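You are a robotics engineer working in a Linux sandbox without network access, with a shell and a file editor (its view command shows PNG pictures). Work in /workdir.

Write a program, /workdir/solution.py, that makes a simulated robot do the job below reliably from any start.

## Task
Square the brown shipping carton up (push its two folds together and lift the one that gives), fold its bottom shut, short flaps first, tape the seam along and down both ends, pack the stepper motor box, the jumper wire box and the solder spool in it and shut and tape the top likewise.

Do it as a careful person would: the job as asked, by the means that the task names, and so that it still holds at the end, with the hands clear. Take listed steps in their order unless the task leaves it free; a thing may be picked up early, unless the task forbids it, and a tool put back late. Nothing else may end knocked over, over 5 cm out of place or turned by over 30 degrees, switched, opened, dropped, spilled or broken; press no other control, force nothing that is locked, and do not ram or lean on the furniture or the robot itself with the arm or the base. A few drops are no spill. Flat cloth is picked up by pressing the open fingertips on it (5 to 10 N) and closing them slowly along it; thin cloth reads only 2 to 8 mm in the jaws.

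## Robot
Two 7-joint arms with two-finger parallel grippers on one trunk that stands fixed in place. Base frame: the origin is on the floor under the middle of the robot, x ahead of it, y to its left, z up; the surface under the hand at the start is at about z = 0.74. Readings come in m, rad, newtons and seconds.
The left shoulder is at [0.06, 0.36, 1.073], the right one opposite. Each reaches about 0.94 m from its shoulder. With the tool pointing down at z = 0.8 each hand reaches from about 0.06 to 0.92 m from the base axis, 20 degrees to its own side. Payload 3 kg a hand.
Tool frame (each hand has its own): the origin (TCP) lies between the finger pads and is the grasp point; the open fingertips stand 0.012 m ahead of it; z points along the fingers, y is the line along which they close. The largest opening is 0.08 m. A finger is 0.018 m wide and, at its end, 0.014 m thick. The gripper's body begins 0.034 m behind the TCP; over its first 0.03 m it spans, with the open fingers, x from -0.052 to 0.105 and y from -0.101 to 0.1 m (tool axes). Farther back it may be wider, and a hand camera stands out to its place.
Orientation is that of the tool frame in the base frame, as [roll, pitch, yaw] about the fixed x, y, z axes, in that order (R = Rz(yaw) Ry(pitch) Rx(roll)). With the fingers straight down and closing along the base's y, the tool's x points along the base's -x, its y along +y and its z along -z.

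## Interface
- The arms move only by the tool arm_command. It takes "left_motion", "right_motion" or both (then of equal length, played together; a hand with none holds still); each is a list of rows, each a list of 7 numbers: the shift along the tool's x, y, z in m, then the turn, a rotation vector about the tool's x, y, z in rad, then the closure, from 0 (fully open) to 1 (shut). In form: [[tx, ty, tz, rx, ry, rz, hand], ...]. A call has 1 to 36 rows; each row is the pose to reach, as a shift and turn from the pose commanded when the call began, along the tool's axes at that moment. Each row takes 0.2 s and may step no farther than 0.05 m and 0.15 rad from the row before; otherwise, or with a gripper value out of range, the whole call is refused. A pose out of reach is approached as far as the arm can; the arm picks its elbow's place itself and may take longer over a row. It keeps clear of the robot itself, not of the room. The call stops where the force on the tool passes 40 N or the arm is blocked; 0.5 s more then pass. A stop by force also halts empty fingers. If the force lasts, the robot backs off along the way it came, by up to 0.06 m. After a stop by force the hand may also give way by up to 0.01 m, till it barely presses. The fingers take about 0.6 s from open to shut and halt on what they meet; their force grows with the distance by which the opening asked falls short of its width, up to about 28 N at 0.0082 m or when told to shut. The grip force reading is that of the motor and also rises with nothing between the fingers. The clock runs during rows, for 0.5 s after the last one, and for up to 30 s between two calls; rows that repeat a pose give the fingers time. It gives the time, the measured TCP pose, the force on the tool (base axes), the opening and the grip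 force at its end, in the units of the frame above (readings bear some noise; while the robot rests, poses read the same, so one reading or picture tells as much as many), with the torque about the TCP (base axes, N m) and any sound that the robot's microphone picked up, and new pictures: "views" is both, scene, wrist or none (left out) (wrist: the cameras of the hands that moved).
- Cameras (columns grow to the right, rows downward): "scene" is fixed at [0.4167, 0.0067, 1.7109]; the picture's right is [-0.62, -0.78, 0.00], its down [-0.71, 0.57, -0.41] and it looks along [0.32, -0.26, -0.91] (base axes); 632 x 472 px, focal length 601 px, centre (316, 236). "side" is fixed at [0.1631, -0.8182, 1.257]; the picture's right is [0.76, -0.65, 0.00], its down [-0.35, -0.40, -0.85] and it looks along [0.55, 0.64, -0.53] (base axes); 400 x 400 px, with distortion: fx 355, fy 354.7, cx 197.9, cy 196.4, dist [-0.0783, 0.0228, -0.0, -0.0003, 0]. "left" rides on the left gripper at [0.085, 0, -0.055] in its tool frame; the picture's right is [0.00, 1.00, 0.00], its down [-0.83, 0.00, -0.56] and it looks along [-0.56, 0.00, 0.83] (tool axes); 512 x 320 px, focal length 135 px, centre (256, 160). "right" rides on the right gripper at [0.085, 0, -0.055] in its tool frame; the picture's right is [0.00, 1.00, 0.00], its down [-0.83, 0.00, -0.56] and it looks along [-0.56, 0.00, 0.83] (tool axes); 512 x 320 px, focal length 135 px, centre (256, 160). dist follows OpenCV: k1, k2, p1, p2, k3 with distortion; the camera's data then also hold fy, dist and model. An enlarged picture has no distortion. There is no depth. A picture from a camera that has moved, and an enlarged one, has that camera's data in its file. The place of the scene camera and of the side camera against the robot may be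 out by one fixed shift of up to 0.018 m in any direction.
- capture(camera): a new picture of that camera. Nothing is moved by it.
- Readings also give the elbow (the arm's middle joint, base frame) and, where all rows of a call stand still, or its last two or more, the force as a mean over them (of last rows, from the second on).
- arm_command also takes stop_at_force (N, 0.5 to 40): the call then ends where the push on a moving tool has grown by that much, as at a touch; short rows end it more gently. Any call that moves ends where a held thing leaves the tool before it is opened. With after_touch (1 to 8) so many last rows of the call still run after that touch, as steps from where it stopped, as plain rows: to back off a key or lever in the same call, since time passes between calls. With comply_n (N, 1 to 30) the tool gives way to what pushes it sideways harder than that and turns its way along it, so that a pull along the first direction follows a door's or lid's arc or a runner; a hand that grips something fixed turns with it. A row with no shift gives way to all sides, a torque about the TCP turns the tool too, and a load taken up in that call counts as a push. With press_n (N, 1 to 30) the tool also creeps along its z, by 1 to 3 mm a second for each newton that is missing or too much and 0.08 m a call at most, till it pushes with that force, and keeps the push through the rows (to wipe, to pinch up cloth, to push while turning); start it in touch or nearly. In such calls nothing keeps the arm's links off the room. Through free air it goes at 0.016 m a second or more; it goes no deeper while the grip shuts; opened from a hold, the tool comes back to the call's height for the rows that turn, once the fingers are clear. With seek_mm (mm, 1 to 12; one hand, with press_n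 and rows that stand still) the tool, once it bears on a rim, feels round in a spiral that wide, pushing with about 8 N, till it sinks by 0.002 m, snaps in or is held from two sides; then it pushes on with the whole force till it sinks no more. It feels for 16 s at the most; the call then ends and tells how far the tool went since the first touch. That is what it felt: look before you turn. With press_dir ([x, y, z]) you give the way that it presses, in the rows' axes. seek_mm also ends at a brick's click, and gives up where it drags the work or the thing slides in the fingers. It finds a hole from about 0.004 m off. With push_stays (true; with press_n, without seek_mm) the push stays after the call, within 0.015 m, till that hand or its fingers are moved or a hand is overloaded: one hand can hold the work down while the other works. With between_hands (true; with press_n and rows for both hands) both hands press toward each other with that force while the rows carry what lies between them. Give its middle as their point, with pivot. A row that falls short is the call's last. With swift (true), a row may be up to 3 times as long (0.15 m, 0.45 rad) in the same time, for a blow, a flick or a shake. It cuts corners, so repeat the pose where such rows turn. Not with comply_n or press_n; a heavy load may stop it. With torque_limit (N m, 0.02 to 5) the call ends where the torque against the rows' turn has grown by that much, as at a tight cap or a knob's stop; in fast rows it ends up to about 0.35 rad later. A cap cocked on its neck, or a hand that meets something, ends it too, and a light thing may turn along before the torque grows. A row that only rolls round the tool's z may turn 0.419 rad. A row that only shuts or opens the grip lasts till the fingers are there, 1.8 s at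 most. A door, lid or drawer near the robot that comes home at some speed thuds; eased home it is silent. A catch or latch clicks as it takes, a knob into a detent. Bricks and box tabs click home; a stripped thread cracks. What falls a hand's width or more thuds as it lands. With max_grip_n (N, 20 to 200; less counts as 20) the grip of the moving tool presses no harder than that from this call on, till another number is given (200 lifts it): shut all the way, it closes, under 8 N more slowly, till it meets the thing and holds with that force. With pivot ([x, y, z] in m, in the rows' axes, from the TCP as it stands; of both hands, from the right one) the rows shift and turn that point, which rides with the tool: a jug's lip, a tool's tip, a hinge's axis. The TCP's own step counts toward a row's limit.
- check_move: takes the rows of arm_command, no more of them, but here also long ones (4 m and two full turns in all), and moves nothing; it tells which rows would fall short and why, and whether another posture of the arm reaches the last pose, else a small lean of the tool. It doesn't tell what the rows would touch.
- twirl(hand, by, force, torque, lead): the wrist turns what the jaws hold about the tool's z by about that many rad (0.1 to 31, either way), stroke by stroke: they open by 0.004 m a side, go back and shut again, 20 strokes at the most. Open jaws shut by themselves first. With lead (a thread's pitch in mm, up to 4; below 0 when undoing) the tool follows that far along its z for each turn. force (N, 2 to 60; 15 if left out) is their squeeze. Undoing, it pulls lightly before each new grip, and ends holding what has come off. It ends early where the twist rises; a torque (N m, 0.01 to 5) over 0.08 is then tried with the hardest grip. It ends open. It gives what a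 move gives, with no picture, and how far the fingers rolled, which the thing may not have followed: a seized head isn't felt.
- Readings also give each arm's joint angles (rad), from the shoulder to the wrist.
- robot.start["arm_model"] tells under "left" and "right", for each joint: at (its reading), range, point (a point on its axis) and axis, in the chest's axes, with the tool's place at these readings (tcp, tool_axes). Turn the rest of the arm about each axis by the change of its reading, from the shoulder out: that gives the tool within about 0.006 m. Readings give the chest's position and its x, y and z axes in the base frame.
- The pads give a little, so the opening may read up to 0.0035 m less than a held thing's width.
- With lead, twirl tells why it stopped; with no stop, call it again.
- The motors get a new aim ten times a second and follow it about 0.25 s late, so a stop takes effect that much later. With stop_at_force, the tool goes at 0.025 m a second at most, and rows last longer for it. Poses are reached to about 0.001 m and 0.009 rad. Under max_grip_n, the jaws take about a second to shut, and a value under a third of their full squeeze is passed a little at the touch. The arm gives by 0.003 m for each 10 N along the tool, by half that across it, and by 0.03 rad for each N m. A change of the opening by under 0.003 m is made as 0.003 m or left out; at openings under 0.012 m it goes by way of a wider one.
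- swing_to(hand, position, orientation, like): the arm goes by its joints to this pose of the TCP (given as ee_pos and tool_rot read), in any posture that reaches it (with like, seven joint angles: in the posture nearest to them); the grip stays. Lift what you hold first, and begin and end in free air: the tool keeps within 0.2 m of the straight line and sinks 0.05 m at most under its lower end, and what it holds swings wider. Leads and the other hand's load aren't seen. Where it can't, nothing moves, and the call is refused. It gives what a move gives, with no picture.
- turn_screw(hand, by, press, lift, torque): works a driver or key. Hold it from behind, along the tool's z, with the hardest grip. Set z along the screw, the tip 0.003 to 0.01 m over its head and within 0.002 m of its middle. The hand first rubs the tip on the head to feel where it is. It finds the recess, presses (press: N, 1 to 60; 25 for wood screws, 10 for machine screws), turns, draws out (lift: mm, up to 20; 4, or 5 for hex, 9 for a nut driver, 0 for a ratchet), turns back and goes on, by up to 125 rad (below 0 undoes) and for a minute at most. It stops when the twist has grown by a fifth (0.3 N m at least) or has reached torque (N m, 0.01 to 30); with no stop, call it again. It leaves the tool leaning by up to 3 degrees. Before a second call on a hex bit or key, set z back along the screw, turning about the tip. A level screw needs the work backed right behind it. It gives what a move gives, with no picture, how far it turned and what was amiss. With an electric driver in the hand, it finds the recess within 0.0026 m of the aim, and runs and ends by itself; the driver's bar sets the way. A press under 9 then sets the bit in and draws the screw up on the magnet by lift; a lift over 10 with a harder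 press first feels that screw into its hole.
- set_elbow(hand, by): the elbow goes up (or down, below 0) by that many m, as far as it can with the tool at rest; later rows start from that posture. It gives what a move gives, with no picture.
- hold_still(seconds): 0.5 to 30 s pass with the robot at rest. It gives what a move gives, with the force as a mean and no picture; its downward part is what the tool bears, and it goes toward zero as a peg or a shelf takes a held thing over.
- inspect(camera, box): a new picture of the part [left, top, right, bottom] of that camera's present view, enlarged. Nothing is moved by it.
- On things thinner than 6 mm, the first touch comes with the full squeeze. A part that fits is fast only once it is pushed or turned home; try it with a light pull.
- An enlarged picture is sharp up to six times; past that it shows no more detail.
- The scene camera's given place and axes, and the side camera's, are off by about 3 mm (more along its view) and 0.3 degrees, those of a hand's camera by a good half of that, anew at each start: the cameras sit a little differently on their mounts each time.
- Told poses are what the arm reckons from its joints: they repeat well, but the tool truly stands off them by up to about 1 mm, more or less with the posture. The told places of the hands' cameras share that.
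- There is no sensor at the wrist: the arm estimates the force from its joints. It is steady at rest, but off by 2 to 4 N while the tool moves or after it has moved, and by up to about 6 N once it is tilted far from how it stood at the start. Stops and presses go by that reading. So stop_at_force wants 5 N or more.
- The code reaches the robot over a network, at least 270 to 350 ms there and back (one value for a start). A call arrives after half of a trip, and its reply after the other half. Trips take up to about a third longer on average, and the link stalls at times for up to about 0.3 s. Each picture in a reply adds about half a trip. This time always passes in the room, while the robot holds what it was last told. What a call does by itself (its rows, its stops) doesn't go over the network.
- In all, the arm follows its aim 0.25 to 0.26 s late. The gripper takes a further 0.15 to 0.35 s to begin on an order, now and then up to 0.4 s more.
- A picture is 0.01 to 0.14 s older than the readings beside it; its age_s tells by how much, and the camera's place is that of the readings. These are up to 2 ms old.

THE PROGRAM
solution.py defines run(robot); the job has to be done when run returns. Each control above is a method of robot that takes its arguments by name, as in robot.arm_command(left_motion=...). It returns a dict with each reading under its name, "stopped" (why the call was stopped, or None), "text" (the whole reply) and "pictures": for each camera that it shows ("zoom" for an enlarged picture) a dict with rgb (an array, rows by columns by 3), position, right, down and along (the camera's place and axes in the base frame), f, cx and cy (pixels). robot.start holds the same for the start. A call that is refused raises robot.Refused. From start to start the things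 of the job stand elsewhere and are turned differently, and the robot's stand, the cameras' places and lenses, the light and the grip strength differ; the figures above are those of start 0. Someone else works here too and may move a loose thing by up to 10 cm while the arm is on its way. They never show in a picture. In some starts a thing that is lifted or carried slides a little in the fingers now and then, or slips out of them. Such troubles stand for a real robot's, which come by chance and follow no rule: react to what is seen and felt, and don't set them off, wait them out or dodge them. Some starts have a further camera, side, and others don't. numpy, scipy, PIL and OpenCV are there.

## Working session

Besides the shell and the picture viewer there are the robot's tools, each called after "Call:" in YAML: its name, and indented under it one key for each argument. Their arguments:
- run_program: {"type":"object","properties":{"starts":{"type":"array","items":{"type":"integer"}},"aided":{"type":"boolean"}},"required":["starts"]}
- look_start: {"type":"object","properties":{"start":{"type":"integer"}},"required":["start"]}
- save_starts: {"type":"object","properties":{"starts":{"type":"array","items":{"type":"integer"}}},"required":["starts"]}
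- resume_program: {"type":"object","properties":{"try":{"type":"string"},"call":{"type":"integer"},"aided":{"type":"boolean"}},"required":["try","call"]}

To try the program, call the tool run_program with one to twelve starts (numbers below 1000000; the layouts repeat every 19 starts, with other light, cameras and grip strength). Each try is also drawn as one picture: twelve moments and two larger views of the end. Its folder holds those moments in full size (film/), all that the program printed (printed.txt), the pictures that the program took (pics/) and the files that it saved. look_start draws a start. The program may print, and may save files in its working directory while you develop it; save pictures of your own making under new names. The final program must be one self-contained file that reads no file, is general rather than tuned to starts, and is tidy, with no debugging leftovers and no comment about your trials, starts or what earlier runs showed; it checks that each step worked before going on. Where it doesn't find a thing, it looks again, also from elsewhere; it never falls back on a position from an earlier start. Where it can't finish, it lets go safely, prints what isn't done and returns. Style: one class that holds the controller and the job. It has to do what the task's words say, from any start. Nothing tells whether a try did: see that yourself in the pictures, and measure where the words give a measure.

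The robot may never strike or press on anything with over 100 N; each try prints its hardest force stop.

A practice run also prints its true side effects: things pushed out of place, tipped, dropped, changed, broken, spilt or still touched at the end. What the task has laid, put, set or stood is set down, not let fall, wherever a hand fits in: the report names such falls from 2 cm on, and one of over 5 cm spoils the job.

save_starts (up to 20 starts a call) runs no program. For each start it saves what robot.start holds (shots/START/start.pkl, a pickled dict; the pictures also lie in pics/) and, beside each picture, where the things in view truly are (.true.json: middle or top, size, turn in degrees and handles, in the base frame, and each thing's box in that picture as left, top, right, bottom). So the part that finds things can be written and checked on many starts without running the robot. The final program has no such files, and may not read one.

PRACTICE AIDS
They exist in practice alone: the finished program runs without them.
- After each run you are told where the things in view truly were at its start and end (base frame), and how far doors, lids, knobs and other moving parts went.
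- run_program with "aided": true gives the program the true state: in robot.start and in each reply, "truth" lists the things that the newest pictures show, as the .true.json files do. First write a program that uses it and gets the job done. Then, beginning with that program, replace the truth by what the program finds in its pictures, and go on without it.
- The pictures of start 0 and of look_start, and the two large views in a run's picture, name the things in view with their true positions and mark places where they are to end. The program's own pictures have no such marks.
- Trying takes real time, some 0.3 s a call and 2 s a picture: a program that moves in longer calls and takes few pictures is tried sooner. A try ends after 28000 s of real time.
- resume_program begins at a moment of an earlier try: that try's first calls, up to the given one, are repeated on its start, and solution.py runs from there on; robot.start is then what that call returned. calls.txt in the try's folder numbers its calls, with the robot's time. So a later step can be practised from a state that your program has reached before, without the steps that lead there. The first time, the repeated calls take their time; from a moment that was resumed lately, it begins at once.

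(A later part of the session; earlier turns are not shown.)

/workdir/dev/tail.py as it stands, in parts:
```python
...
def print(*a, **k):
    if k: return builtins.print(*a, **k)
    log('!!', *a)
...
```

Call:
run_program:
  starts: [1010,1011,1012,1013,1014,1015,1016,1017,1018,1019]

```text
start 1010: the program ran to its end; ended at 863 s after 498 calls; force stops 0; side effects: none; picture: runs/121_start1010/film.png
truly, at the start (base frame, m): brown shipping carton middle [0.566, -0.166, 0.742], turned -85.0 degrees; stepper motor box middle [0.548, 0.082, 0.764], turned -117.0 degrees; brown shipping carton inside top [0.521, -0.17, 0.818], turned -85.0 degrees; jumper wire box middle [0.809, 0.116, 0.755], turned 179.0 degrees; solder spool middle [0.716, -0.063, 0.755], turned 126.0 degrees; brown shipping carton back bottom flap middle [0.489, -0.323, 0.751], turned to 0.0 degrees (shut 90.0, open 0.0); purple resistor block middle [0.612, 0.368, 0.765], turned -90.0 degrees; blue resistor block middle [0.682, 0.368, 0.765], turned -90.0 degrees; brown shipping carton back wall middle [0.578, -0.316, 0.751], turned to 178.0 degrees (shut 90.0, open 0.0); brown shipping carton front bottom flap middle [0.477, -0.174, 0.742], turned to 0.0 degrees (shut 90.0, open 0.0); brown shipping carton left bottom flap middle [0.478, -0.138, 0.748], turned to 0.0 degrees (shut 90.0, open 0.0); transistor block middle [0.612, 0.42, 0.766], turned -90.0 degrees; capacitor block middle [0.682, 0.42, 0.766], turned -90.0 degrees; brown shipping carton left top flap middle [0.648, -0.125, 0.748], turned to 0.0 degrees (shut 90.0, open 0.0); block holder middle [0.647, 0.42, 0.748], turned -90.0 degrees; brown shipping carton left wall middle [0.563, -0.131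, 0.748], turned to 2.0 degrees (shut 90.0, open 0.0)
truly, at the end (base frame, m): brown shipping carton middle [0.547, 0.028, 0.792], turned 23.0 degrees; stepper motor box middle [0.592, -0.067, 0.797], turned -156.0 degrees; brown shipping carton inside top [0.577, -0.042, 0.748], turned 23.0 degrees; jumper wire box middle [0.577, -0.036, 0.758], turned -156.0 degrees; solder spool middle [0.568, -0.012, 0.788], turned -149.0 degrees; brown shipping carton left top flap middle [0.512, -0.069, 0.833], turned to 98.7 degrees (shut 90.0, open 0.0); brown shipping carton front top flap middle [0.562, -0.007, 0.843], turned to 90.5 degrees (shut 90.0, open 0.0); purple resistor block middle [0.612, 0.368, 0.765], turned -90.0 degrees; brown shipping carton back top flap middle [0.598, -0.075, 0.843], turned to 90.4 degrees (shut 90.0, open 0.0); brown shipping carton left wall middle [0.478, -0.085, 0.792], turned to 87.4 degrees (shut 90.0, open 0.0); transistor block middle [0.612, 0.42, 0.766], turned -90.0 degrees; brown shipping carton back wall middle [0.614, -0.11, 0.792], turned to 92.6 degrees (shut 90.0, open 0.0); blue resistor block middle [0.682, 0.368, 0.765], turned -90.0 degrees; brown shipping carton right top flap middle [0.649, -0.013, 0.834], turned to 97.0 degrees (shut 90.0, open 0.0); block holder middle [0.647, 0.42, 0.748], turned -90.0 degrees; capacitor block middle [0.682, 0.42, 0.766], turned -90.0 degrees
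truly, parts that move: brown shipping carton back bottom flap turns from 90 (shut) to 0 (open) degrees: 0 at the start, 0 to 90.5 on the way, 90 at the end; brown shipping carton back wall turns from 90 (shut) to 0 (open) degrees: 178 at the start, 48 to 178 on the way, 92.6 at the end; brown shipping carton front bottom flap turns from 90 (shut) to 0 (open) degrees: 0 at the start, -0.1 to 90.4 on the way, 90 at the end; brown shipping carton left bottom flap turns from 90 (shut) to 0 (open) degrees: 0 at the start, 0 to 153.3 on the way, 89.7 at the end; brown shipping carton left top flap turns from 90 (shut) to 0 (open) degrees: 0 at the start, 0 to 162.8 on the way, 98.7 at the end; brown shipping carton left wall turns from 90 (shut) to 0 (open) degrees: 2 at the start, 2 to 132 on the way, 87.4 at the end; brown shipping carton back top flap turns from 90 (shut) to 0 (open) degrees: 0 at the start, -110 to 90.5 on the way, 90.4 at the end; brown shipping carton front top flap turns from 90 (shut) to 0 (open) degrees: 0 at the start, -110.2 to 90.5 on the way, 90.5 at the end

start 1011: the program ran to its end; ended at 915 s after 543 calls; force stops 0; side effects: none; picture: runs/121_start1011/film.png
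truly, at the start (base frame, m): brown shipping carton middle [0.537, -0.267, 0.742], turned -142.0 degrees; stepper motor box middle [0.614, -0.011, 0.764], turned 23.0 degrees; brown shipping carton inside top [0.509, -0.232, 0.818], turned -142.0 degrees; jumper wire box middle [0.736, -0.026, 0.755], turned 52.0 degrees; solder spool middle [0.616, 0.077, 0.755], turned -127.0 degrees; brown shipping carton back wall middle [0.419, -0.36, 0.751], turned to 178.0 degrees (shut 90.0, open 0.0); brown shipping carton back bottom flap middle [0.364, -0.29, 0.751], turned to 0.0 degrees (shut 90.0, open 0.0); brown shipping carton right bottom flap middle [0.339, -0.315, 0.744], turned to -0.0 degrees (shut 90.0, open 0.0); brown shipping carton back top flap middle [0.474, -0.43, 0.751], turned to 0.0 degrees (shut 90.0, open 0.0); brown shipping carton front bottom flap middle [0.482, -0.197, 0.742], turned to 0.0 degrees (shut 90.0, open 0.0); brown shipping carton left wall middle [0.564, -0.245, 0.748], turned to 2.0 degrees (shut 90.0, open 0.0); brown shipping carton left bottom flap middle [0.512, -0.179, 0.748], turned to 0.0 degrees (shut 90.0, open 0.0); brown shipping carton front top flap middle [0.592, -0.337, 0.742], turned to 0.0 degrees (shut 90.0, open 0.0); brown shipping carton left top flap middle [0.617, -0.312, 0.748], turned to 0.0 degrees (shut 90.0, open 0.0); purple resistor block middle [0.612, 0.418, 0.765], turned -90.0 degrees; blue resistor block middle [0.682, 0.418, 0.765], turned -90.0 degrees
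truly, at the end (base frame, m): brown shipping carton middle [0.551, 0.028, 0.792], turned 23.0 degrees; stepper motor box middle [0.598, -0.069, 0.797], turned 23.0 degrees; brown shipping carton inside top [0.581, -0.043, 0.748], turned 23.0 degrees; jumper wire box middle [0.584, -0.037, 0.758], turned -157.0 degrees; solder spool middle [0.576, -0.014, 0.788], turned -165.0 degrees; brown shipping carton left top flap middle [0.515, -0.069, 0.837], turned to 93.5 degrees (shut 90.0, open 0.0); brown shipping carton front top flap middle [0.566, -0.008, 0.843], turned to 90.4 degrees (shut 90.0, open 0.0); brown shipping carton left wall middle [0.481, -0.085, 0.792], turned to 87.4 degrees (shut 90.0, open 0.0); brown shipping carton back top flap middle [0.602, -0.076, 0.843], turned to 90.4 degrees (shut 90.0, open 0.0); purple resistor block middle [0.612, 0.418, 0.765], turned -90.0 degrees; brown shipping carton back wall middle [0.617, -0.112, 0.792], turned to 92.6 degrees (shut 90.0, open 0.0); brown shipping carton right top flap middle [0.653, -0.015, 0.835], turned to 96.8 degrees (shut 90.0, open 0.0); transistor block middle [0.612, 0.47, 0.766], turned -90.0 degrees; blue resistor block middle [0.682, 0.418, 0.765], turned -90.0 degrees; brown shipping carton left bottom flap middle [0.515, -0.069, 0.745], turned to 89.7 degrees (shut 90.0, open 0.0); brown shipping carton front bottom flap middle [0.566, -0.008, 0.742], turned to 90.0 degrees (shut 90.0, open 0.0)
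truly, parts that move: brown shipping carton back wall turns from 90 (shut) to 0 (open) degrees: 178 at the start, 48.7 to 178 on the way, 92.6 at the end; brown shipping carton back bottom flap turns from 90 (shut) to 0 (open) degrees: 0 at the start, -0.4 to 90.3 on the way, 90 at the end; brown shipping carton right bottom flap turns from 90 (shut) to 0 (open) degrees: -0 at the start, -0.1 to 165.7 on the way, 94.6 at the end; brown shipping carton back top flap turns from 90 (shut) to 0 (open) degrees: 0 at the start, -110.3 to 90.5 on the way, 90.4 at the end; brown shipping carton front bottom flap turns from 90 (shut) to 0 (open) degrees: 0 at the start, -0.8 to 90.4 on the way, 90 at the end; brown shipping carton left wall turns from 90 (shut) to 0 (open) degrees: 2 at the start, 2 to 131.3 on the way, 87.4 at the end; brown shipping carton left bottom flap turns from 90 (shut) to 0 (open) degrees: 0 at the start, 0 to 152 on the way, 89.7 at the end; brown shipping carton front top flap turns from 90 (shut) to 0 (open) degrees: 0 at the start, -110.2 to 90.4 on the way, 90.4 at the end
Starting over, since a move was cut short (stopped in row 9 (left hand): the held thing left the tool; the commanded pose is now the measured one).
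Starting over, since a move was cut short (stopped in row 8 (left hand): the held thing left the tool; the commanded pose is now the measured one).
Starting over, since a move was cut short (stopped in row 11 (right hand): the held thing left the tool; the commanded pose is now the measured one).

start 1012: the program ran to its end; ended at 900 s after 510 calls; force stops 1, the hardest at 40 N; side effects: none; picture: runs/121_start1012/film.png
truly, at the start (base frame, m): stepper motor box middle [0.75, 0.02, 0.764], turned 157.0 degrees; brown shipping carton inside top [0.559, -0.215, 0.818], turned -156.0 degrees; jumper wire box middle [0.768, -0.096, 0.755], turned -114.0 degrees; solder spool middle [0.522, -0.012, 0.755], turned 28.0 degrees; brown shipping carton back top flap middle [0.476, -0.397, 0.751], turned to 0.0 degrees (shut 90.0, open 0.0); brown shipping carton back wall middle [0.44, -0.316, 0.751], turned to 178.0 degrees (shut 90.0, open 0.0); brown shipping carton front top flap middle [0.613, -0.337, 0.742], turned to 0.0 degrees (shut 90.0, open 0.0); brown shipping carton back bottom flap middle [0.404, -0.235, 0.751], turned to 0.0 degrees (shut 90.0, open 0.0); brown shipping carton left top flap middle [0.643, -0.319, 0.748], turned to 0.0 degrees (shut 90.0, open 0.0); brown shipping carton right bottom flap middle [0.373, -0.253, 0.744], turned to -0.0 degrees (shut 90.0, open 0.0); brown shipping carton left wall middle [0.609, -0.241, 0.748], turned to 2.0 degrees (shut 90.0, open 0.0); brown shipping carton front bottom flap middle [0.541, -0.174, 0.742], turned to 0.0 degrees (shut 90.0, open 0.0); brown shipping carton left bottom flap middle [0.574, -0.164, 0.748], turned to 0.0 degrees (shut 90.0, open 0.0);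 red tape gun middle [0.661, -0.666, 0.769], turned 10.0 degrees; purple resistor block middle [0.612, 0.368, 0.765], turned -90.0 degrees; blue resistor block middle [0.682, 0.368, 0.765], turned -90.0 degrees
truly, at the end (base frame, m): brown shipping carton middle [0.55, 0.03, 0.792], turned 22.0 degrees; stepper motor box middle [0.594, -0.069, 0.797], turned -68.0 degrees; brown shipping carton inside top [0.579, -0.042, 0.748], turned 22.0 degrees; jumper wire box middle [0.581, -0.034, 0.758], turned 22.0 degrees; solder spool middle [0.571, -0.011, 0.788], turned 31.0 degrees; brown shipping carton left top flap middle [0.513, -0.067, 0.837], turned to 93.8 degrees (shut 90.0, open 0.0); brown shipping carton front top flap middle [0.564, -0.006, 0.843], turned to 90.4 degrees (shut 90.0, open 0.0); purple resistor block middle [0.612, 0.368, 0.765], turned -90.0 degrees; brown shipping carton back top flap middle [0.599, -0.075, 0.843], turned to 90.4 degrees (shut 90.0, open 0.0); brown shipping carton left wall middle [0.478, -0.082, 0.792], turned to 87.4 degrees (shut 90.0, open 0.0); transistor block middle [0.612, 0.42, 0.766], turned -90.0 degrees; brown shipping carton back wall middle [0.613, -0.11, 0.792], turned to 92.6 degrees (shut 90.0, open 0.0); blue resistor block middle [0.682, 0.368, 0.765], turned -90.0 degrees; brown shipping carton right top flap middle [0.651, -0.014, 0.835], turned to 96.3 degrees (shut 90.0, open 0.0); block holder middle [0.647, 0.42, 0.748], turned -90.0 degrees; capacitor block middle [0.682, 0.42, 0.766], turned -90.0 degrees
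truly, parts that move: brown shipping carton back top flap turns from 90 (shut) to 0 (open) degrees: 0 at the start, -110.1 to 90.5 on the way, 90.4 at the end; brown shipping carton back wall turns from 90 (shut) to 0 (open) degrees: 178 at the start, 47.1 to 178 on the way, 92.6 at the end; brown shipping carton front top flap turns from 90 (shut) to 0 (open) degrees: 0 at the start, -110.2 to 90.4 on the way, 90.4 at the end; brown shipping carton back bottom flap turns from 90 (shut) to 0 (open) degrees: 0 at the start, 0 to 90.5 on the way, 90 at the end; brown shipping carton left top flap turns from 90 (shut) to 0 (open) degrees: 0 at the start, 0 to 157.5 on the way, 93.8 at the end; brown shipping carton right bottom flap turns from 90 (shut) to 0 (open) degrees: -0 at the start, -0 to 167.1 on the way, 94.3 at the end; brown shipping carton left wall turns from 90 (shut) to 0 (open) degrees: 2 at the start, 2 to 132.9 on the way, 87.4 at the end; brown shipping carton front bottom flap turns from 90 (shut) to 0 (open) degrees: 0 at the start, 0 to 90.4 on the way, 90 at the end
Starting over, since a move was cut short (stopped in row 8 (right hand): the force on the tool passed its limit at 40 N (the readings are from after the stop); the commanded pose is now the measured one).
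Starting over, since a move was cut short (stopped in row 33 (right hand): the held thing left the tool; the commanded pose is now the measured one).

start 1013: the program ran to its end; ended at 1176 s after 680 calls; force stops 0; side effects: none; picture: runs/121_start1013/film.png
truly, at the start (base frame, m): brown shipping carton middle [0.522, -0.162, 0.742], turned -131.0 degrees; stepper motor box middle [0.53, 0.087, 0.764], turned 152.0 degrees; brown shipping carton inside top [0.489, -0.133, 0.818], turned -131.0 degrees; jumper wire box middle [0.748, -0.119, 0.755], turned 67.0 degrees; solder spool middle [0.74, 0.112, 0.755], turned -98.0 degrees; brown shipping carton back top flap middle [0.49, -0.334, 0.751], turned to 0.0 degrees (shut 90.0, open 0.0); brown shipping carton front top flap middle [0.589, -0.221, 0.742], turned to 0.0 degrees (shut 90.0, open 0.0); brown shipping carton back wall middle [0.423, -0.275, 0.751], turned to 178.0 degrees (shut 90.0, open 0.0); red tape gun middle [0.642, -0.498, 0.769], turned 10.0 degrees; brown shipping carton left top flap middle [0.609, -0.192, 0.748], turned to 0.0 degrees (shut 90.0, open 0.0); brown shipping carton left wall middle [0.545, -0.136, 0.748], turned to 2.0 degrees (shut 90.0, open 0.0); purple resistor block middle [0.612, 0.418, 0.765], turned -90.0 degrees; brown shipping carton back bottom flap middle [0.356, -0.216, 0.751], turned to 0.0 degrees (shut 90.0, open 0.0); blue resistor block middle [0.682, 0.418, 0.765], turned -90.0 degrees; brown shipping carton right bottom flap middle [0.336, -0.245, 0.744], turned to -0.0 degrees (shut 90.0, open 0.0); brown shipping carton front bottom flap middle [0.455, -0.104, 0.742], turned to 0.0 degrees (shut 90.0, open 0.0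)
truly, at the end (base frame, m): brown shipping carton middle [0.55, 0.033, 0.792], turned 21.0 degrees; stepper motor box middle [0.593, -0.06, 0.797], turned 111.0 degrees; brown shipping carton inside top [0.578, -0.039, 0.748], turned 21.0 degrees; jumper wire box middle [0.581, -0.027, 0.758], turned -158.0 degrees; solder spool middle [0.571, -0.005, 0.788], turned -125.0 degrees; brown shipping carton front top flap middle [0.564, -0.003, 0.843], turned to 90.4 degrees (shut 90.0, open 0.0); brown shipping carton left top flap middle [0.512, -0.063, 0.837], turned to 92.8 degrees (shut 90.0, open 0.0); brown shipping carton back top flap middle [0.598, -0.072, 0.843], turned to 90.4 degrees (shut 90.0, open 0.0); brown shipping carton left wall middle [0.477, -0.078, 0.792], turned to 87.5 degrees (shut 90.0, open 0.0); purple resistor block middle [0.612, 0.418, 0.765], turned -90.0 degrees; brown shipping carton back wall middle [0.612, -0.108, 0.792], turned to 92.5 degrees (shut 90.0, open 0.0); brown shipping carton right top flap middle [0.651, -0.012, 0.834], turned to 97.3 degrees (shut 90.0, open 0.0); red tape gun middle [0.646, -0.498, 0.769], turned 10.0 degrees; transistor block middle [0.612, 0.47, 0.766], turned -90.0 degrees; blue resistor block middle [0.682, 0.418, 0.765], turned -90.0 degrees; brown shipping carton left bottom flap middle [0.512, -0.063, 0.746], turned to 90.7 degrees (shut 90.0, open 0.0)
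truly, parts that move: brown shipping carton back top flap turns from 90 (shut) to 0 (open) degrees: 0 at the start, -109.8 to 90.5 on the way, 90.4 at the end; brown shipping carton front top flap turns from 90 (shut) to 0 (open) degrees: 0 at the start, -110.1 to 90.4 on the way, 90.4 at the end; brown shipping carton back wall turns from 90 (shut) to 0 (open) degrees: 178 at the start, 49.1 to 178 on the way, 92.5 at the end; brown shipping carton left top flap turns from 90 (shut) to 0 (open) degrees: 0 at the start, 0 to 155.9 on the way, 92.8 at the end; brown shipping carton left wall turns from 90 (shut) to 0 (open) degrees: 2 at the start, 2 to 130.9 on the way, 87.5 at the end; brown shipping carton back bottom flap turns from 90 (shut) to 0 (open) degrees: 0 at the start, 0 to 90.4 on the way, 90 at the end; brown shipping carton right bottom flap turns from 90 (shut) to 0 (open) degrees: -0 at the start, -0.3 to 159.5 on the way, 91.8 at the end; brown shipping carton front bottom flap turns from 90 (shut) to 0 (open) degrees: 0 at the start, -0.1 to 90.4 on the way, 90 at the end
Starting over, since the jumper wire box has been moved.
Starting over, since a move was cut short (stopped in row 11 (right hand): the held thing left the tool; the commanded pose is now the measured one).
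Starting over, since a move was cut short (stopped in row 5 (right hand): the held thing left the tool; the commanded pose is now the measured one).
Starting over, since a move was cut short (stopped in row 25 (right hand): the held thing left the tool; the commanded pose is now the measured one).
Starting over, since a move was cut short (stopped in row 6 (left hand): the held thing left the tool; the commanded pose is now the measured one).

start 1014: the program ran to its end; ended at 922 s after 534 calls; force stops 0; side effects: none; picture: runs/121_start1014/film.png
truly, at the start (base frame, m): stepper motor box middle [0.702, 0.068, 0.764], turned -51.0 degrees; brown shipping carton inside top [0.697, -0.068, 0.818], turned -153.0 degrees; jumper wire box middle [0.709, 0.192, 0.755], turned 134.0 degrees; solder spool middle [0.86, 0.143, 0.755], turned 130.0 degrees; brown shipping carton back wall middle [0.583, -0.176, 0.751], turned to 178.0 degrees (shut 90.0, open 0.0); brown shipping carton right bottom flap middle [0.514, -0.116, 0.744], turned to -0.0 degrees (shut 90.0, open 0.0); brown shipping carton back bottom flap middle [0.543, -0.096, 0.751], turned to 0.0 degrees (shut 90.0, open 0.0); brown shipping carton back top flap middle [0.623, -0.255, 0.751], turned to 0.0 degrees (shut 90.0, open 0.0); purple resistor block middle [0.662, 0.518, 0.765], turned -90.0 degrees; brown shipping carton front bottom flap middle [0.677, -0.029, 0.742], turned to 0.0 degrees (shut 90.0, open 0.0); brown shipping carton front top flap middle [0.757, -0.187, 0.742], turned to 0.0 degrees (shut 90.0, open 0.0); brown shipping carton left wall middle [0.748, -0.092, 0.748], turned to 2.0 degrees (shut 90.0, open 0.0); brown shipping carton left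 bottom flap middle [0.71, -0.016, 0.748], turned to 0.0 degrees (shut 90.0, open 0.0); blue resistor block middle [0.732, 0.518, 0.765], turned -90.0 degrees; brown shipping carton left top flap middle [0.787, -0.168, 0.748], turned to 0.0 degrees (shut 90.0, open 0.0); transistor block middle [0.662, 0.57, 0.766], turned -90.0 degrees
truly, at the end (base frame, m): brown shipping carton middle [0.55, 0.031, 0.792], turned 22.0 degrees; stepper motor box middle [0.594, -0.064, 0.797], turned 22.0 degrees; brown shipping carton inside top [0.579, -0.04, 0.748], turned 22.0 degrees; jumper wire box middle [0.581, -0.032, 0.758], turned 23.0 degrees; solder spool middle [0.571, -0.007, 0.788], turned -83.0 degrees; brown shipping carton left top flap middle [0.513, -0.066, 0.836], turned to 94.1 degrees (shut 90.0, open 0.0); brown shipping carton front top flap middle [0.565, -0.005, 0.843], turned to 90.4 degrees (shut 90.0, open 0.0); brown shipping carton back top flap middle [0.6, -0.074, 0.843], turned to 90.4 degrees (shut 90.0, open 0.0); brown shipping carton left wall middle [0.479, -0.082, 0.792], turned to 87.4 degrees (shut 90.0, open 0.0); brown shipping carton back wall middle [0.614, -0.109, 0.792], turned to 92.6 degrees (shut 90.0, open 0.0); brown shipping carton right top flap middle [0.651, -0.013, 0.835], turned to 96.3 degrees (shut 90.0, open 0.0); brown shipping carton left bottom flap middle [0.513, -0.066, 0.745], turned to 89.7 degrees (shut 90.0, open 0.0); brown shipping carton front bottom flap middle [0.565, -0.005, 0.742], turned to 90.0 degrees (shut 90.0, open 0.0); brown shipping carton right wall middle [0.686, 0.003, 0.792], turned to 87.4 degrees (shut 90.0, open 0.0)
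truly, parts that move: brown shipping carton back wall turns from 90 (shut) to 0 (open) degrees: 178 at the start, 48.7 to 178 on the way, 92.6 at the end; brown shipping carton right bottom flap turns from 90 (shut) to 0 (open) degrees: -0 at the start, -0.2 to 166.9 on the way, 94.9 at the end; brown shipping carton back bottom flap turns from 90 (shut) to 0 (open) degrees: 0 at the start, 0 to 90.5 on the way, 90 at the end; brown shipping carton back top flap turns from 90 (shut) to 0 (open) degrees: 0 at the start, -110.2 to 90.5 on the way, 90.4 at the end; brown shipping carton front bottom flap turns from 90 (shut) to 0 (open) degrees: 0 at the start, 0 to 90.4 on the way, 90 at the end; brown shipping carton front top flap turns from 90 (shut) to 0 (open) degrees: 0 at the start, -110.1 to 90.4 on the way, 90.4 at the end; brown shipping carton left wall turns from 90 (shut) to 0 (open) degrees: 2 at the start, 2 to 131.3 on the way, 87.4 at the end; brown shipping carton left bottom flap turns from 90 (shut) to 0 (open) degrees: 0 at the start, 0 to 152.1 on the way, 89.7 at the end
Starting over, since the tape gun has slid in the fingers.
Starting over, since a move was cut short (stopped in row 9 (left hand): the held thing left the tool; the commanded pose is now the measured one).

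start 1015: the program ran to its end; ended at 877 s after 519 calls; force stops 0; side effects: none; picture: runs/121_start1015/film.png
truly, at the start (base frame, m): brown shipping carton middle [0.64, -0.188, 0.742], turned -118.0 degrees; stepper motor box middle [0.733, 0.19, 0.764], turned -74.0 degrees; brown shipping carton inside top [0.601, -0.167, 0.818], turned -118.0 degrees; jumper wire box middle [0.817, 0.081, 0.755], turned 177.0 degrees; solder spool middle [0.699, -0.011, 0.755], turned -34.0 degrees; brown shipping carton back bottom flap middle [0.491, -0.278, 0.751], turned to 0.0 degrees (shut 90.0, open 0.0); brown shipping carton back wall middle [0.569, -0.32, 0.751], turned to 178.0 degrees (shut 90.0, open 0.0); brown shipping carton right bottom flap middle [0.478, -0.311, 0.744], turned to -0.0 degrees (shut 90.0, open 0.0); brown shipping carton front bottom flap middle [0.562, -0.146, 0.742], turned to 0.0 degrees (shut 90.0, open 0.0); brown shipping carton back top flap middle [0.647, -0.362, 0.751], turned to 0.0 degrees (shut 90.0, open 0.0); brown shipping carton left bottom flap middle [0.582, -0.117, 0.748], turned to 0.0 degrees (shut 90.0, open 0.0); brown shipping carton left wall middle [0.657, -0.157, 0.748], turned to 2.0 degrees (shut 90.0, open 0.0); brown shipping carton front top flap middle [0.718, -0.23, 0.742], turned to 0.0 degrees (shut 90.0, open 0.0); brown shipping carton left top flap middle [0.732, -0.198, 0.748], turned to 0.0 degrees (shut 90.0, open 0.0); purple resistor block middle [0.662, 0.418, 0.765], turned -90.0 degrees; blue resistor block middle [0.732, 0.418, 0.765], turned -90.0 degrees
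truly, at the end (base frame, m): brown shipping carton middle [0.549, 0.032, 0.792], turned 21.0 degrees; stepper motor box middle [0.589, -0.06, 0.797], turned 22.0 degrees; brown shipping carton inside top [0.577, -0.04, 0.748], turned 21.0 degrees; jumper wire box middle [0.576, -0.029, 0.758], turned -158.0 degrees; solder spool middle [0.568, -0.005, 0.788], turned 4.0 degrees; brown shipping carton front top flap middle [0.563, -0.004, 0.843], turned to 90.4 degrees (shut 90.0, open 0.0); brown shipping carton left top flap middle [0.511, -0.064, 0.837], turned to 93.2 degrees (shut 90.0, open 0.0); brown shipping carton back top flap middle [0.597, -0.073, 0.843], turned to 90.4 degrees (shut 90.0, open 0.0); brown shipping carton left wall middle [0.476, -0.079, 0.792], turned to 87.4 degrees (shut 90.0, open 0.0); brown shipping carton back wall middle [0.611, -0.109, 0.792], turned to 92.6 degrees (shut 90.0, open 0.0); brown shipping carton right top flap middle [0.65, -0.013, 0.836], turned to 95.3 degrees (shut 90.0, open 0.0); purple resistor block middle [0.662, 0.418, 0.765], turned -90.0 degrees; brown shipping carton left bottom flap middle [0.511, -0.064, 0.745], turned to 89.7 degrees (shut 90.0, open 0.0); transistor block middle [0.662, 0.47, 0.766], turned -90.0 degrees; brown shipping carton front bottom flap middle [0.563, -0.004, 0.742], turned to 90.0 degrees (shut 90.0, open 0.0); brown shipping carton right wall middle [0.685, 0.002, 0.792], turned to 87.4 degrees (shut 90.0, open 0.0)
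truly, parts that move: brown shipping carton back bottom flap turns from 90 (shut) to 0 (open) degrees: 0 at the start, -0.9 to 90.4 on the way, 90 at the end; brown shipping carton back wall turns from 90 (shut) to 0 (open) degrees: 178 at the start, 49.8 to 178 on the way, 92.6 at the end; brown shipping carton right bottom flap turns from 90 (shut) to 0 (open) degrees: -0 at the start, -0 to 158.6 on the way, 91.3 at the end; brown shipping carton front bottom flap turns from 90 (shut) to 0 (open) degrees: 0 at the start, -1 to 90.4 on the way, 90 at the end; brown shipping carton back top flap turns from 90 (shut) to 0 (open) degrees: 0 at the start, -109.5 to 90.4 on the way, 90.4 at the end; brown shipping carton left bottom flap turns from 90 (shut) to 0 (open) degrees: 0 at the start, -0.1 to 155.4 on the way, 89.7 at the end; brown shipping carton left wall turns from 90 (shut) to 0 (open) degrees: 2 at the start, 2 to 130.2 on the way, 87.4 at the end; brown shipping carton front top flap turns from 90 (shut) to 0 (open) degrees: 0 at the start, -110.2 to 90.4 on the way, 90.4 at the end

start 1016: the program ran to its end; ended at 1312 s after 777 calls; force stops 0; side effects: none; picture: runs/121_start1016/film.png
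truly, at the start (base frame, m): brown shipping carton middle [0.544, -0.069, 0.742], turned -89.0 degrees; stepper motor box middle [0.504, 0.195, 0.764], turned 74.0 degrees; brown shipping carton inside top [0.499, -0.07, 0.818], turned -89.0 degrees; jumper wire box middle [0.735, 0.135, 0.755], turned -169.0 degrees; solder spool middle [0.588, 0.158, 0.755], turned 106.0 degrees; brown shipping carton back wall middle [0.547, -0.219, 0.751], turned to 178.0 degrees (shut 90.0, open 0.0); brown shipping carton back top flap middle [0.635, -0.218, 0.751], turned to 0.0 degrees (shut 90.0, open 0.0); brown shipping carton back bottom flap middle [0.458, -0.221, 0.751], turned to 0.0 degrees (shut 90.0, open 0.0); brown shipping carton front top flap middle [0.633, -0.068, 0.742], turned to 0.0 degrees (shut 90.0, open 0.0); brown shipping carton left wall middle [0.543, -0.034, 0.748], turned to 2.0 degrees (shut 90.0, open 0.0); brown shipping carton left top flap middle [0.628, -0.033, 0.748], turned to 0.0 degrees (shut 90.0, open 0.0); brown shipping carton front bottom flap middle [0.455, -0.071, 0.742], turned to 0.0 degrees (shut 90.0, open 0.0); brown shipping carton left bottom flap middle [0.458, -0.036, 0.748], turned to 0.0 degrees (shut 90.0, open 0.0); purple resistor block middle [0.612, 0.568, 0.765], turned -90.0 degrees; red tape gun middle [0.589, -0.45, 0.769], turned 11.0 degrees; blue resistor block middle [0.682, 0.568, 0.765], turned -90.0 degrees
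truly, at the end (base frame, m): brown shipping carton middle [0.55, 0.033, 0.792], turned 22.0 degrees; stepper motor box middle [0.595, -0.061, 0.797], turned 113.0 degrees; brown shipping carton inside top [0.58, -0.038, 0.748], turned 22.0 degrees; jumper wire box middle [0.58, -0.028, 0.758], turned -157.0 degrees; solder spool middle [0.571, -0.005, 0.788], turned 108.0 degrees; brown shipping carton front top flap middle [0.565, -0.003, 0.843], turned to 90.4 degrees (shut 90.0, open 0.0); brown shipping carton left top flap middle [0.513, -0.065, 0.837], turned to 93.5 degrees (shut 90.0, open 0.0); red tape gun middle [0.59, -0.45, 0.769], turned 10.0 degrees; brown shipping carton back top flap middle [0.599, -0.072, 0.843], turned to 90.5 degrees (shut 90.0, open 0.0); brown shipping carton left wall middle [0.479, -0.08, 0.792], turned to 88.1 degrees (shut 90.0, open 0.0); brown shipping carton back wall middle [0.613, -0.108, 0.792], turned to 91.9 degrees (shut 90.0, open 0.0); brown shipping carton right top flap middle [0.651, -0.01, 0.835], turned to 96.4 degrees (shut 90.0, open 0.0); brown shipping carton left bottom flap middle [0.513, -0.065, 0.745], turned to 89.7 degrees (shut 90.0, open 0.0); brown shipping carton front bottom flap middle [0.565, -0.003, 0.742], turned to 90.0 degrees (shut 90.0, open 0.0); brown shipping carton right wall middle [0.685, 0.005, 0.792], turned to 88.1 degrees (shut 90.0, open 0.0)
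truly, parts that move: brown shipping carton back wall turns from 90 (shut) to 0 (open) degrees: 178 at the start, 48.3 to 178 on the way, 91.9 at the end; brown shipping carton back top flap turns from 90 (shut) to 0 (open) degrees: 0 at the start, -110.2 to 90.5 on the way, 90.5 at the end; brown shipping carton back bottom flap turns from 90 (shut) to 0 (open) degrees: 0 at the start, -0.7 to 90.3 on the way, 90 at the end; brown shipping carton front top flap turns from 90 (shut) to 0 (open) degrees: 0 at the start, -110.1 to 90.5 on the way, 90.4 at the end; brown shipping carton left wall turns from 90 (shut) to 0 (open) degrees: 2 at the start, 2 to 131.7 on the way, 88.1 at the end; brown shipping carton left top flap turns from 90 (shut) to 0 (open) degrees: 0 at the start, 0 to 157 on the way, 93.5 at the end; brown shipping carton front bottom flap turns from 90 (shut) to 0 (open) degrees: 0 at the start, -0.8 to 90.4 on the way, 90 at the end; brown shipping carton left bottom flap turns from 90 (shut) to 0 (open) degrees: 0 at the start, -0.1 to 155.4 on the way, 89.7 at the end
Starting over, since the stepper motor box has been moved.
Starting over, since a move was cut short (stopped in row 14 (right hand): the held thing left the tool; the commanded pose is now the measured one).
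Starting over, since a move was cut short (stopped in row 32 (right hand): the held thing left the tool; the commanded pose is now the measured one).
Starting over, since a move was cut short (stopped in row 4 (left hand): the held thing left the tool; the commanded pose is now the measured one).
Starting over, since a move was cut short (stopped in row 8 (left hand): the held thing left the tool; the commanded pose is now the measured one).
Starting over, since a move was cut short (stopped in row 25 (right hand): the held thing left the tool; the commanded pose is now the measured one).

start 1017: the program ran to its end; ended at 822 s after 491 calls; force stops 0; side effects: none; picture: runs/121_start1017/film.png
truly, at the start (base frame, m): brown shipping carton middle [0.609, -0.234, 0.742], turned -91.0 degrees; stepper motor box middle [0.596, -0.042, 0.764], turned -154.0 degrees; brown shipping carton inside top [0.565, -0.233, 0.818], turned -91.0 degrees; jumper wire box middle [0.699, -0.01, 0.755], turned -1.0 degrees; solder spool middle [0.492, -0.072, 0.755], turned 83.0 degrees; brown shipping carton back bottom flap middle [0.517, -0.382, 0.751], turned to 0.0 degrees (shut 90.0, open 0.0); brown shipping carton back wall middle [0.606, -0.384, 0.751], turned to 178.0 degrees (shut 90.0, open 0.0); brown shipping carton front bottom flap middle [0.52, -0.232, 0.742], turned to 0.0 degrees (shut 90.0, open 0.0); brown shipping carton left bottom flap middle [0.525, -0.197, 0.748], turned to 0.0 degrees (shut 90.0, open 0.0); red tape gun middle [0.561, -0.582, 0.769], turned 18.0 degrees; brown shipping carton left wall middle [0.61, -0.199, 0.748], turned to 2.0 degrees (shut 90.0, open 0.0); brown shipping carton back top flap middle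 [0.695, -0.386, 0.751], turned to 0.0 degrees (shut 90.0, open 0.0); brown shipping carton front top flap middle [0.698, -0.236, 0.742], turned to 0.0 degrees (shut 90.0, open 0.0); brown shipping carton left top flap middle [0.695, -0.201, 0.748], turned to 0.0 degrees (shut 90.0, open 0.0)
truly, at the end (base frame, m): brown shipping carton middle [0.552, 0.033, 0.792], turned 21.0 degrees; stepper motor box middle [0.593, -0.064, 0.797], turned -159.0 degrees; brown shipping carton inside top [0.579, -0.039, 0.748], turned 21.0 degrees; jumper wire box middle [0.581, -0.032, 0.758], turned 21.0 degrees; solder spool middle [0.573, -0.008, 0.788], turned 114.0 degrees; brown shipping carton front top flap middle [0.565, -0.003, 0.843], turned to 90.4 degrees (shut 90.0, open 0.0); brown shipping carton left top flap middle [0.512, -0.063, 0.837], turned to 92.9 degrees (shut 90.0, open 0.0); brown shipping carton back top flap middle [0.598, -0.073, 0.843], turned to 90.4 degrees (shut 90.0, open 0.0); brown shipping carton left wall middle [0.477, -0.078, 0.792], turned to 87.4 degrees (shut 90.0, open 0.0); purple resistor block middle [0.612, 0.418, 0.765], turned -90.0 degrees; brown shipping carton back wall middle [0.612, -0.109, 0.792], turned to 92.6 degrees (shut 90.0, open 0.0); brown shipping carton right top flap middle [0.652, -0.014, 0.835], turned to 96.7 degrees (shut 90.0, open 0.0); transistor block middle [0.612, 0.47, 0.766], turned -90.0 degrees; red tape gun middle [0.562, -0.583, 0.769], turned 18.0 degrees; blue resistor block middle [0.682, 0.418, 0.765], turned -90.0 degrees; brown shipping carton left bottom flap middle [0.512, -0.063, 0.747], turned to 91.6 degrees (shut 90.0, open 0.0)
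truly, parts that move: brown shipping carton back bottom flap turns from 90 (shut) to 0 (open) degrees: 0 at the start, -1.3 to 90.3 on the way, 90 at the end; brown shipping carton back wall turns from 90 (shut) to 0 (open) degrees: 178 at the start, 49.3 to 178 on the way, 92.6 at the end; brown shipping carton front bottom flap turns from 90 (shut) to 0 (open) degrees: 0 at the start, -1.4 to 90.4 on the way, 90 at the end; brown shipping carton left bottom flap turns from 90 (shut) to 0 (open) degrees: 0 at the start, 0 to 159 on the way, 91.6 at the end; brown shipping carton left wall turns from 90 (shut) to 0 (open) degrees: 2 at the start, 2 to 130.7 on the way, 87.4 at the end; brown shipping carton back top flap turns from 90 (shut) to 0 (open) degrees: 0 at the start, -109.3 to 90.5 on the way, 90.4 at the end; brown shipping carton front top flap turns from 90 (shut) to 0 (open) degrees: 0 at the start, -110.3 to 90.4 on the way, 90.4 at the end; brown shipping carton left top flap turns from 90 (shut) to 0 (open) degrees: 0 at the start, 0 to 156.2 on the way, 92.9 at the end
Starting over, since a move was cut short (stopped in row 5 (left hand): the held thing left the tool; the commanded pose is now the measured one).

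start 1018: the program ran to its end; ended at 796 s after 468 calls; force stops 0; side effects: none; picture: runs/121_start1018/film.png
truly, at the start (base frame, m): stepper motor box middle [0.608, 0.18, 0.764], turned -20.0 degrees; brown shipping carton inside top [0.755, -0.093, 0.818], turned -169.0 degrees; jumper wire box middle [0.584, 0.08, 0.755], turned -69.0 degrees; solder spool middle [0.774, 0.15, 0.755], turned -118.0 degrees; brown shipping carton back top flap middle [0.632, -0.252, 0.751], turned to 0.0 degrees (shut 90.0, open 0.0); brown shipping carton back wall middle [0.616, -0.164, 0.751], turned to 178.0 degrees (shut 90.0, open 0.0); brown shipping carton right bottom flap middle [0.566, -0.087, 0.744], turned to -0.0 degrees (shut 90.0, open 0.0); brown shipping carton back bottom flap middle [0.6, -0.077, 0.751], turned to 0.0 degrees (shut 90.0, open 0.0); brown shipping carton front top flap middle [0.78, -0.224, 0.742], turned to 0.0 degrees (shut 90.0, open 0.0); brown shipping carton left top flap middle [0.814, -0.214, 0.748], turned to 0.0 degrees (shut 90.0, open 0.0); red tape gun middle [0.706, -0.508, 0.769], turned 8.0 degrees; brown shipping carton left wall middle [0.798, -0.13, 0.748], turned to 2.0 degrees (shut 90.0, open 0.0); brown shipping carton front bottom flap middle [0.747, -0.049, 0.742], turned to 0.0 degrees (shut 90.0, open 0.0); brown shipping carton left bottom flap middle [0.783, -0.047, 0.748], turned to 0.0 degrees (shut 90.0, open 0.0)
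truly, at the end (base frame, m): brown shipping carton middle [0.549, 0.032, 0.792], turned 22.0 degrees; stepper motor box middle [0.593, -0.063, 0.797], turned 23.0 degrees; brown shipping carton inside top [0.578, -0.039, 0.748], turned 22.0 degrees; jumper wire box middle [0.579, -0.032, 0.758], turned 23.0 degrees; solder spool middle [0.569, -0.007, 0.788], turned 25.0 degrees; brown shipping carton front top flap middle [0.564, -0.003, 0.843], turned to 90.4 degrees (shut 90.0, open 0.0); brown shipping carton left top flap middle [0.513, -0.064, 0.836], turned to 94.0 degrees (shut 90.0, open 0.0); brown shipping carton back top flap middle [0.599, -0.072, 0.843], turned to 90.4 degrees (shut 90.0, open 0.0); brown shipping carton left wall middle [0.478, -0.08, 0.792], turned to 87.4 degrees (shut 90.0, open 0.0); brown shipping carton back wall middle [0.614, -0.107, 0.792], turned to 92.6 degrees (shut 90.0, open 0.0); brown shipping carton right top flap middle [0.65, -0.011, 0.836], turned to 94.6 degrees (shut 90.0, open 0.0); brown shipping carton left bottom flap middle [0.513, -0.064, 0.745], turned to 89.7 degrees (shut 90.0, open 0.0); brown shipping carton front bottom flap middle [0.564, -0.003, 0.742], turned to 90.0 degrees (shut 90.0, open 0.0); brown shipping carton right wall middle [0.685, 0.005, 0.792], turned to 87.4 degrees (shut 90.0, open 0.0)
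truly, parts that move: brown shipping carton back top flap turns from 90 (shut) to 0 (open) degrees: 0 at the start, -110 to 90.4 on the way, 90.4 at the end; brown shipping carton back wall turns from 90 (shut) to 0 (open) degrees: 178 at the start, 48.3 to 178 on the way, 92.6 at the end; brown shipping carton right bottom flap turns from 90 (shut) to 0 (open) degrees: -0 at the start, -0 to 170.8 on the way, 94.7 at the end; brown shipping carton back bottom flap turns from 90 (shut) to 0 (open) degrees: 0 at the start, 0 to 90.4 on the way, 90 at the end; brown shipping carton front top flap turns from 90 (shut) to 0 (open) degrees: 0 at the start, -109.8 to 90.4 on the way, 90.4 at the end; brown shipping carton left top flap turns from 90 (shut) to 0 (open) degrees: 0 at the start, 0 to 158 on the way, 94 at the end; brown shipping carton left wall turns from 90 (shut) to 0 (open) degrees: 2 at the start, 2 to 131.7 on the way, 87.4 at the end; brown shipping carton front bottom flap turns from 90 (shut) to 0 (open) degrees: 0 at the start, 0 to 90.3 on the way, 90 at the end

start 1019: the program ran to its end; ended at 882 s after 505 calls; force stops 0; side effects: none; picture: runs/121_start1019/film.png
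truly, at the start (base frame, m): stepper motor box middle [0.558, -0.126, 0.764], turned -50.0 degrees; brown shipping carton inside top [0.625, -0.247, 0.818], turned -155.0 degrees; jumper wire box middle [0.604, 0.088, 0.755], turned -10.0 degrees; solder spool middle [0.702, -0.046, 0.755], turned 175.0 degrees; brown shipping carton back top flap middle [0.544, -0.431, 0.751], turned to 0.0 degrees (shut 90.0, open 0.0); brown shipping carton back wall middle [0.507, -0.35, 0.751], turned to 178.0 degrees (shut 90.0, open 0.0); brown shipping carton back bottom flap middle [0.47, -0.27, 0.751], turned to 0.0 degrees (shut 90.0, open 0.0); brown shipping carton right bottom flap middle [0.44, -0.288, 0.744], turned to -0.0 degrees (shut 90.0, open 0.0); brown shipping carton front top flap middle [0.681, -0.369, 0.742], turned to 0.0 degrees (shut 90.0, open 0.0); brown shipping carton left top flap middle [0.711, -0.351, 0.748], turned to 0.0 degrees (shut 90.0, open 0.0); brown shipping carton left wall middle [0.675, -0.273, 0.748], turned to 2.0 degrees (shut 90.0, open 0.0); red tape gun middle [0.611, -0.648, 0.769], turned -11.0 degrees; brown shipping carton front bottom flap middle [0.606, -0.207, 0.742], turned to 0.0 degrees (shut 90.0, open 0.0); brown shipping carton left bottom flap middle [0.64, -0.196, 0.748], turned to 0.0 degrees (shut 90.0, open 0.0); purple resistor block middle [0.662, 0.368, 0.765], turned -90.0 degrees
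truly, at the end (base frame, m): brown shipping carton middle [0.551, 0.038, 0.792], turned 22.0 degrees; stepper motor box middle [0.598, -0.052, 0.797], turned -68.0 degrees; brown shipping carton inside top [0.58, -0.033, 0.748], turned 22.0 degrees; jumper wire box middle [0.584, -0.019, 0.758], turned 22.0 degrees; solder spool middle [0.575, 0.003, 0.788], turned 143.0 degrees; brown shipping carton front top flap middle [0.565, 0.003, 0.843], turned to 90.4 degrees (shut 90.0, open 0.0); brown shipping carton left top flap middle [0.514, -0.058, 0.837], turned to 93.6 degrees (shut 90.0, open 0.0); brown shipping carton back top flap middle [0.601, -0.066, 0.843], turned to 90.4 degrees (shut 90.0, open 0.0); brown shipping carton left wall middle [0.48, -0.074, 0.792], turned to 87.5 degrees (shut 90.0, open 0.0); purple resistor block middle [0.662, 0.368, 0.765], turned -90.0 degrees; brown shipping carton back wall middle [0.615, -0.101, 0.792], turned to 92.5 degrees (shut 90.0, open 0.0); brown shipping carton right top flap middle [0.652, -0.005, 0.835], turned to 96.5 degrees (shut 90.0, open 0.0); transistor block middle [0.662, 0.42, 0.766], turned -90.0 degrees; brown shipping carton front bottom flap middle [0.565, 0.003, 0.742], turned to 90.0 degrees (shut 90.0, open 0.0); brown shipping carton left bottom flap middle [0.514, -0.058, 0.745], turned to 89.7 degrees (shut 90.0, open 0.0); blue resistor block middle [0.732, 0.368, 0.765], turned -90.0 degrees
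truly, parts that move: brown shipping carton back top flap turns from 90 (shut) to 0 (open) degrees: 0 at the start, -109.7 to 90.5 on the way, 90.4 at the end; brown shipping carton back wall turns from 90 (shut) to 0 (open) degrees: 178 at the start, 48.7 to 178 on the way, 92.5 at the end; brown shipping carton back bottom flap turns from 90 (shut) to 0 (open) degrees: 0 at the start, -0.8 to 90.4 on the way, 90 at the end; brown shipping carton right bottom flap turns from 90 (shut) to 0 (open) degrees: -0 at the start, -0.1 to 160.5 on the way, 92.5 at the end; brown shipping carton front top flap turns from 90 (shut) to 0 (open) degrees: 0 at the start, -109.9 to 90.4 on the way, 90.4 at the end; brown shipping carton left top flap turns from 90 (shut) to 0 (open) degrees: 0 at the start, 0 to 157.3 on the way, 93.6 at the end; brown shipping carton left wall turns from 90 (shut) to 0 (open) degrees: 2 at the start, 2 to 131.3 on the way, 87.5 at the end; brown shipping carton front bottom flap turns from 90 (shut) to 0 (open) degrees: 0 at the start, -0.9 to 90.4 on the way, 90 at the end
Starting over, since a move was cut short (stopped in row 2 (left hand): the held thing left the tool; the commanded pose is now the measured one).
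Starting over, since the thing is no longer in the fingers.
```

```bash
cd /workdir; ls runs/121_start1010/film; python3 - <<'P'
import glob,cv2,numpy as np,json
ims=[]
for d in sorted(glob.glob('runs/121_start*')):
    fs=sorted(glob.glob(d+'/pics/*.png'),key=lambda f:int(f.split('/')[-1].split('_')[0]))
    row=[cv2.resize(cv2.imread(f),(200,150)) for f in fs[-3:]]
    im=np.hstack(row); cv2.putText(im,d[-4:],(3,16),0,.55,(0,255,255),2); ims.append(im)
cv2.imwrite('tmp/a.jpg',np.vstack([np.hstack(ims[i:i+2]) for i in range(0,10,2)]),[1,92])
P
grep -n -i "stop" runs/121_start1012/calls.txt | head
```

```text
00_0s.png
01_40s.png
02_69s.png
03_107s.png
04_157s.png
05_202s.png
06_286s.png
07_356s.png
08_489s.png
09_671s.png
10_744s.png
11_863s.png
```

View /workdir/tmp/a.jpg

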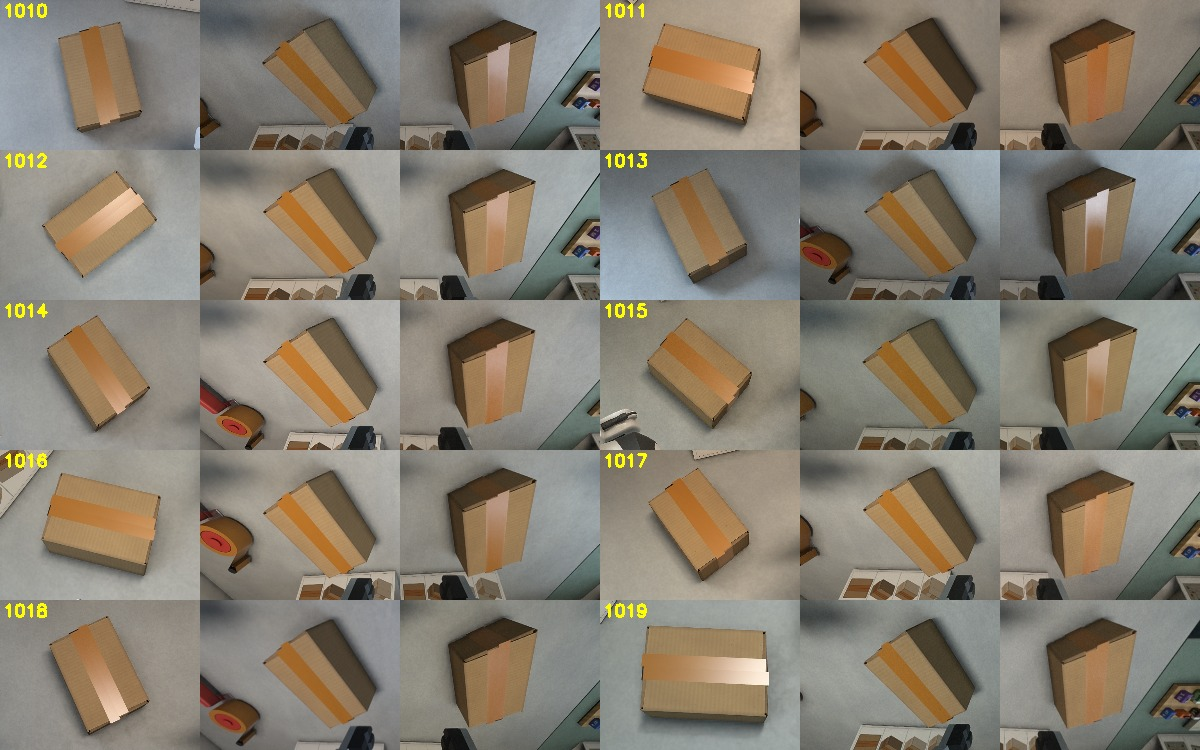

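```bash
cd /workdir; cat > tmp/bott.py <<'P'
import glob,cv2,numpy as np,json,sys
ims=[]
for d in sorted(glob.glob(f'runs/{sys.argv[1]}_start*')):
    fs=sorted(glob.glob(d+'/pics/*.png'),key=lambda f:int(f.split('/')[-1].split('_')[0]))[4:]
    C=[l.split() for l in open(d+'/calls.txt')]; pc=[int(c[0]) for c in C if c[3] in('inspect','capture')]; P=dict(zip(pc,fs))
    gaps=[b for a,b in zip(pc,pc[1:]) if b-a>17 and float(C[b-1][1])-float(C[a-1][1])>45]
    # first triple of pictures that follows a long two-hand move after the first tape run
    k=pc.index(gaps[0]); blocks=[[pc[k]]]
    for n in pc[k+1:]:
        if n==blocks[-1][-1]+1: blocks[-1].append(n)
        else: blocks.append([n])
    i=next(i for i,b in enumerate(blocks) if len(b) in(6,14) and len(blocks[i+1])==3)
    sel=blocks[i][-3:-2]+blocks[i][-1:]+blocks[i+1][:1]
    im=np.hstack([cv2.resize(cv2.imread(P[n]),(200,150)) for n in sel]); im=np.uint8(255*(im/255.)**.7); cv2.putText(im,d[-4:],(3,16),0,.55,(0,255,255),2); ims.append(im); print(d[-4:],gaps,sel,end='; ')
ims+=[ims[0]*0]*(len(ims)%2)
cv2.imwrite('tmp/a.jpg',np.vstack([np.hstack(ims[i:i+2]) for i in range(0,len(ims),2)]),[1,92])
P
python3 tmp/bott.py 121
```

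```text
1010 [279, 491] [316, 318, 320]; 1011 [288, 536] [376, 378, 380]; 1012 [253, 503] [346, 348, 350]; 1013 [429, 673] [466, 468, 470]; 1014 [284, 527] [321, 323, 325]; 1015 [315, 512] [352, 354, 356]; 1016 [368, 770] [466, 468, 470]; 1017 [264, 484] [301, 303, 305]; 1018 [264, 461] [301, 303, 305]; 1019 [300, 498] [337, 339, 341]; 
```

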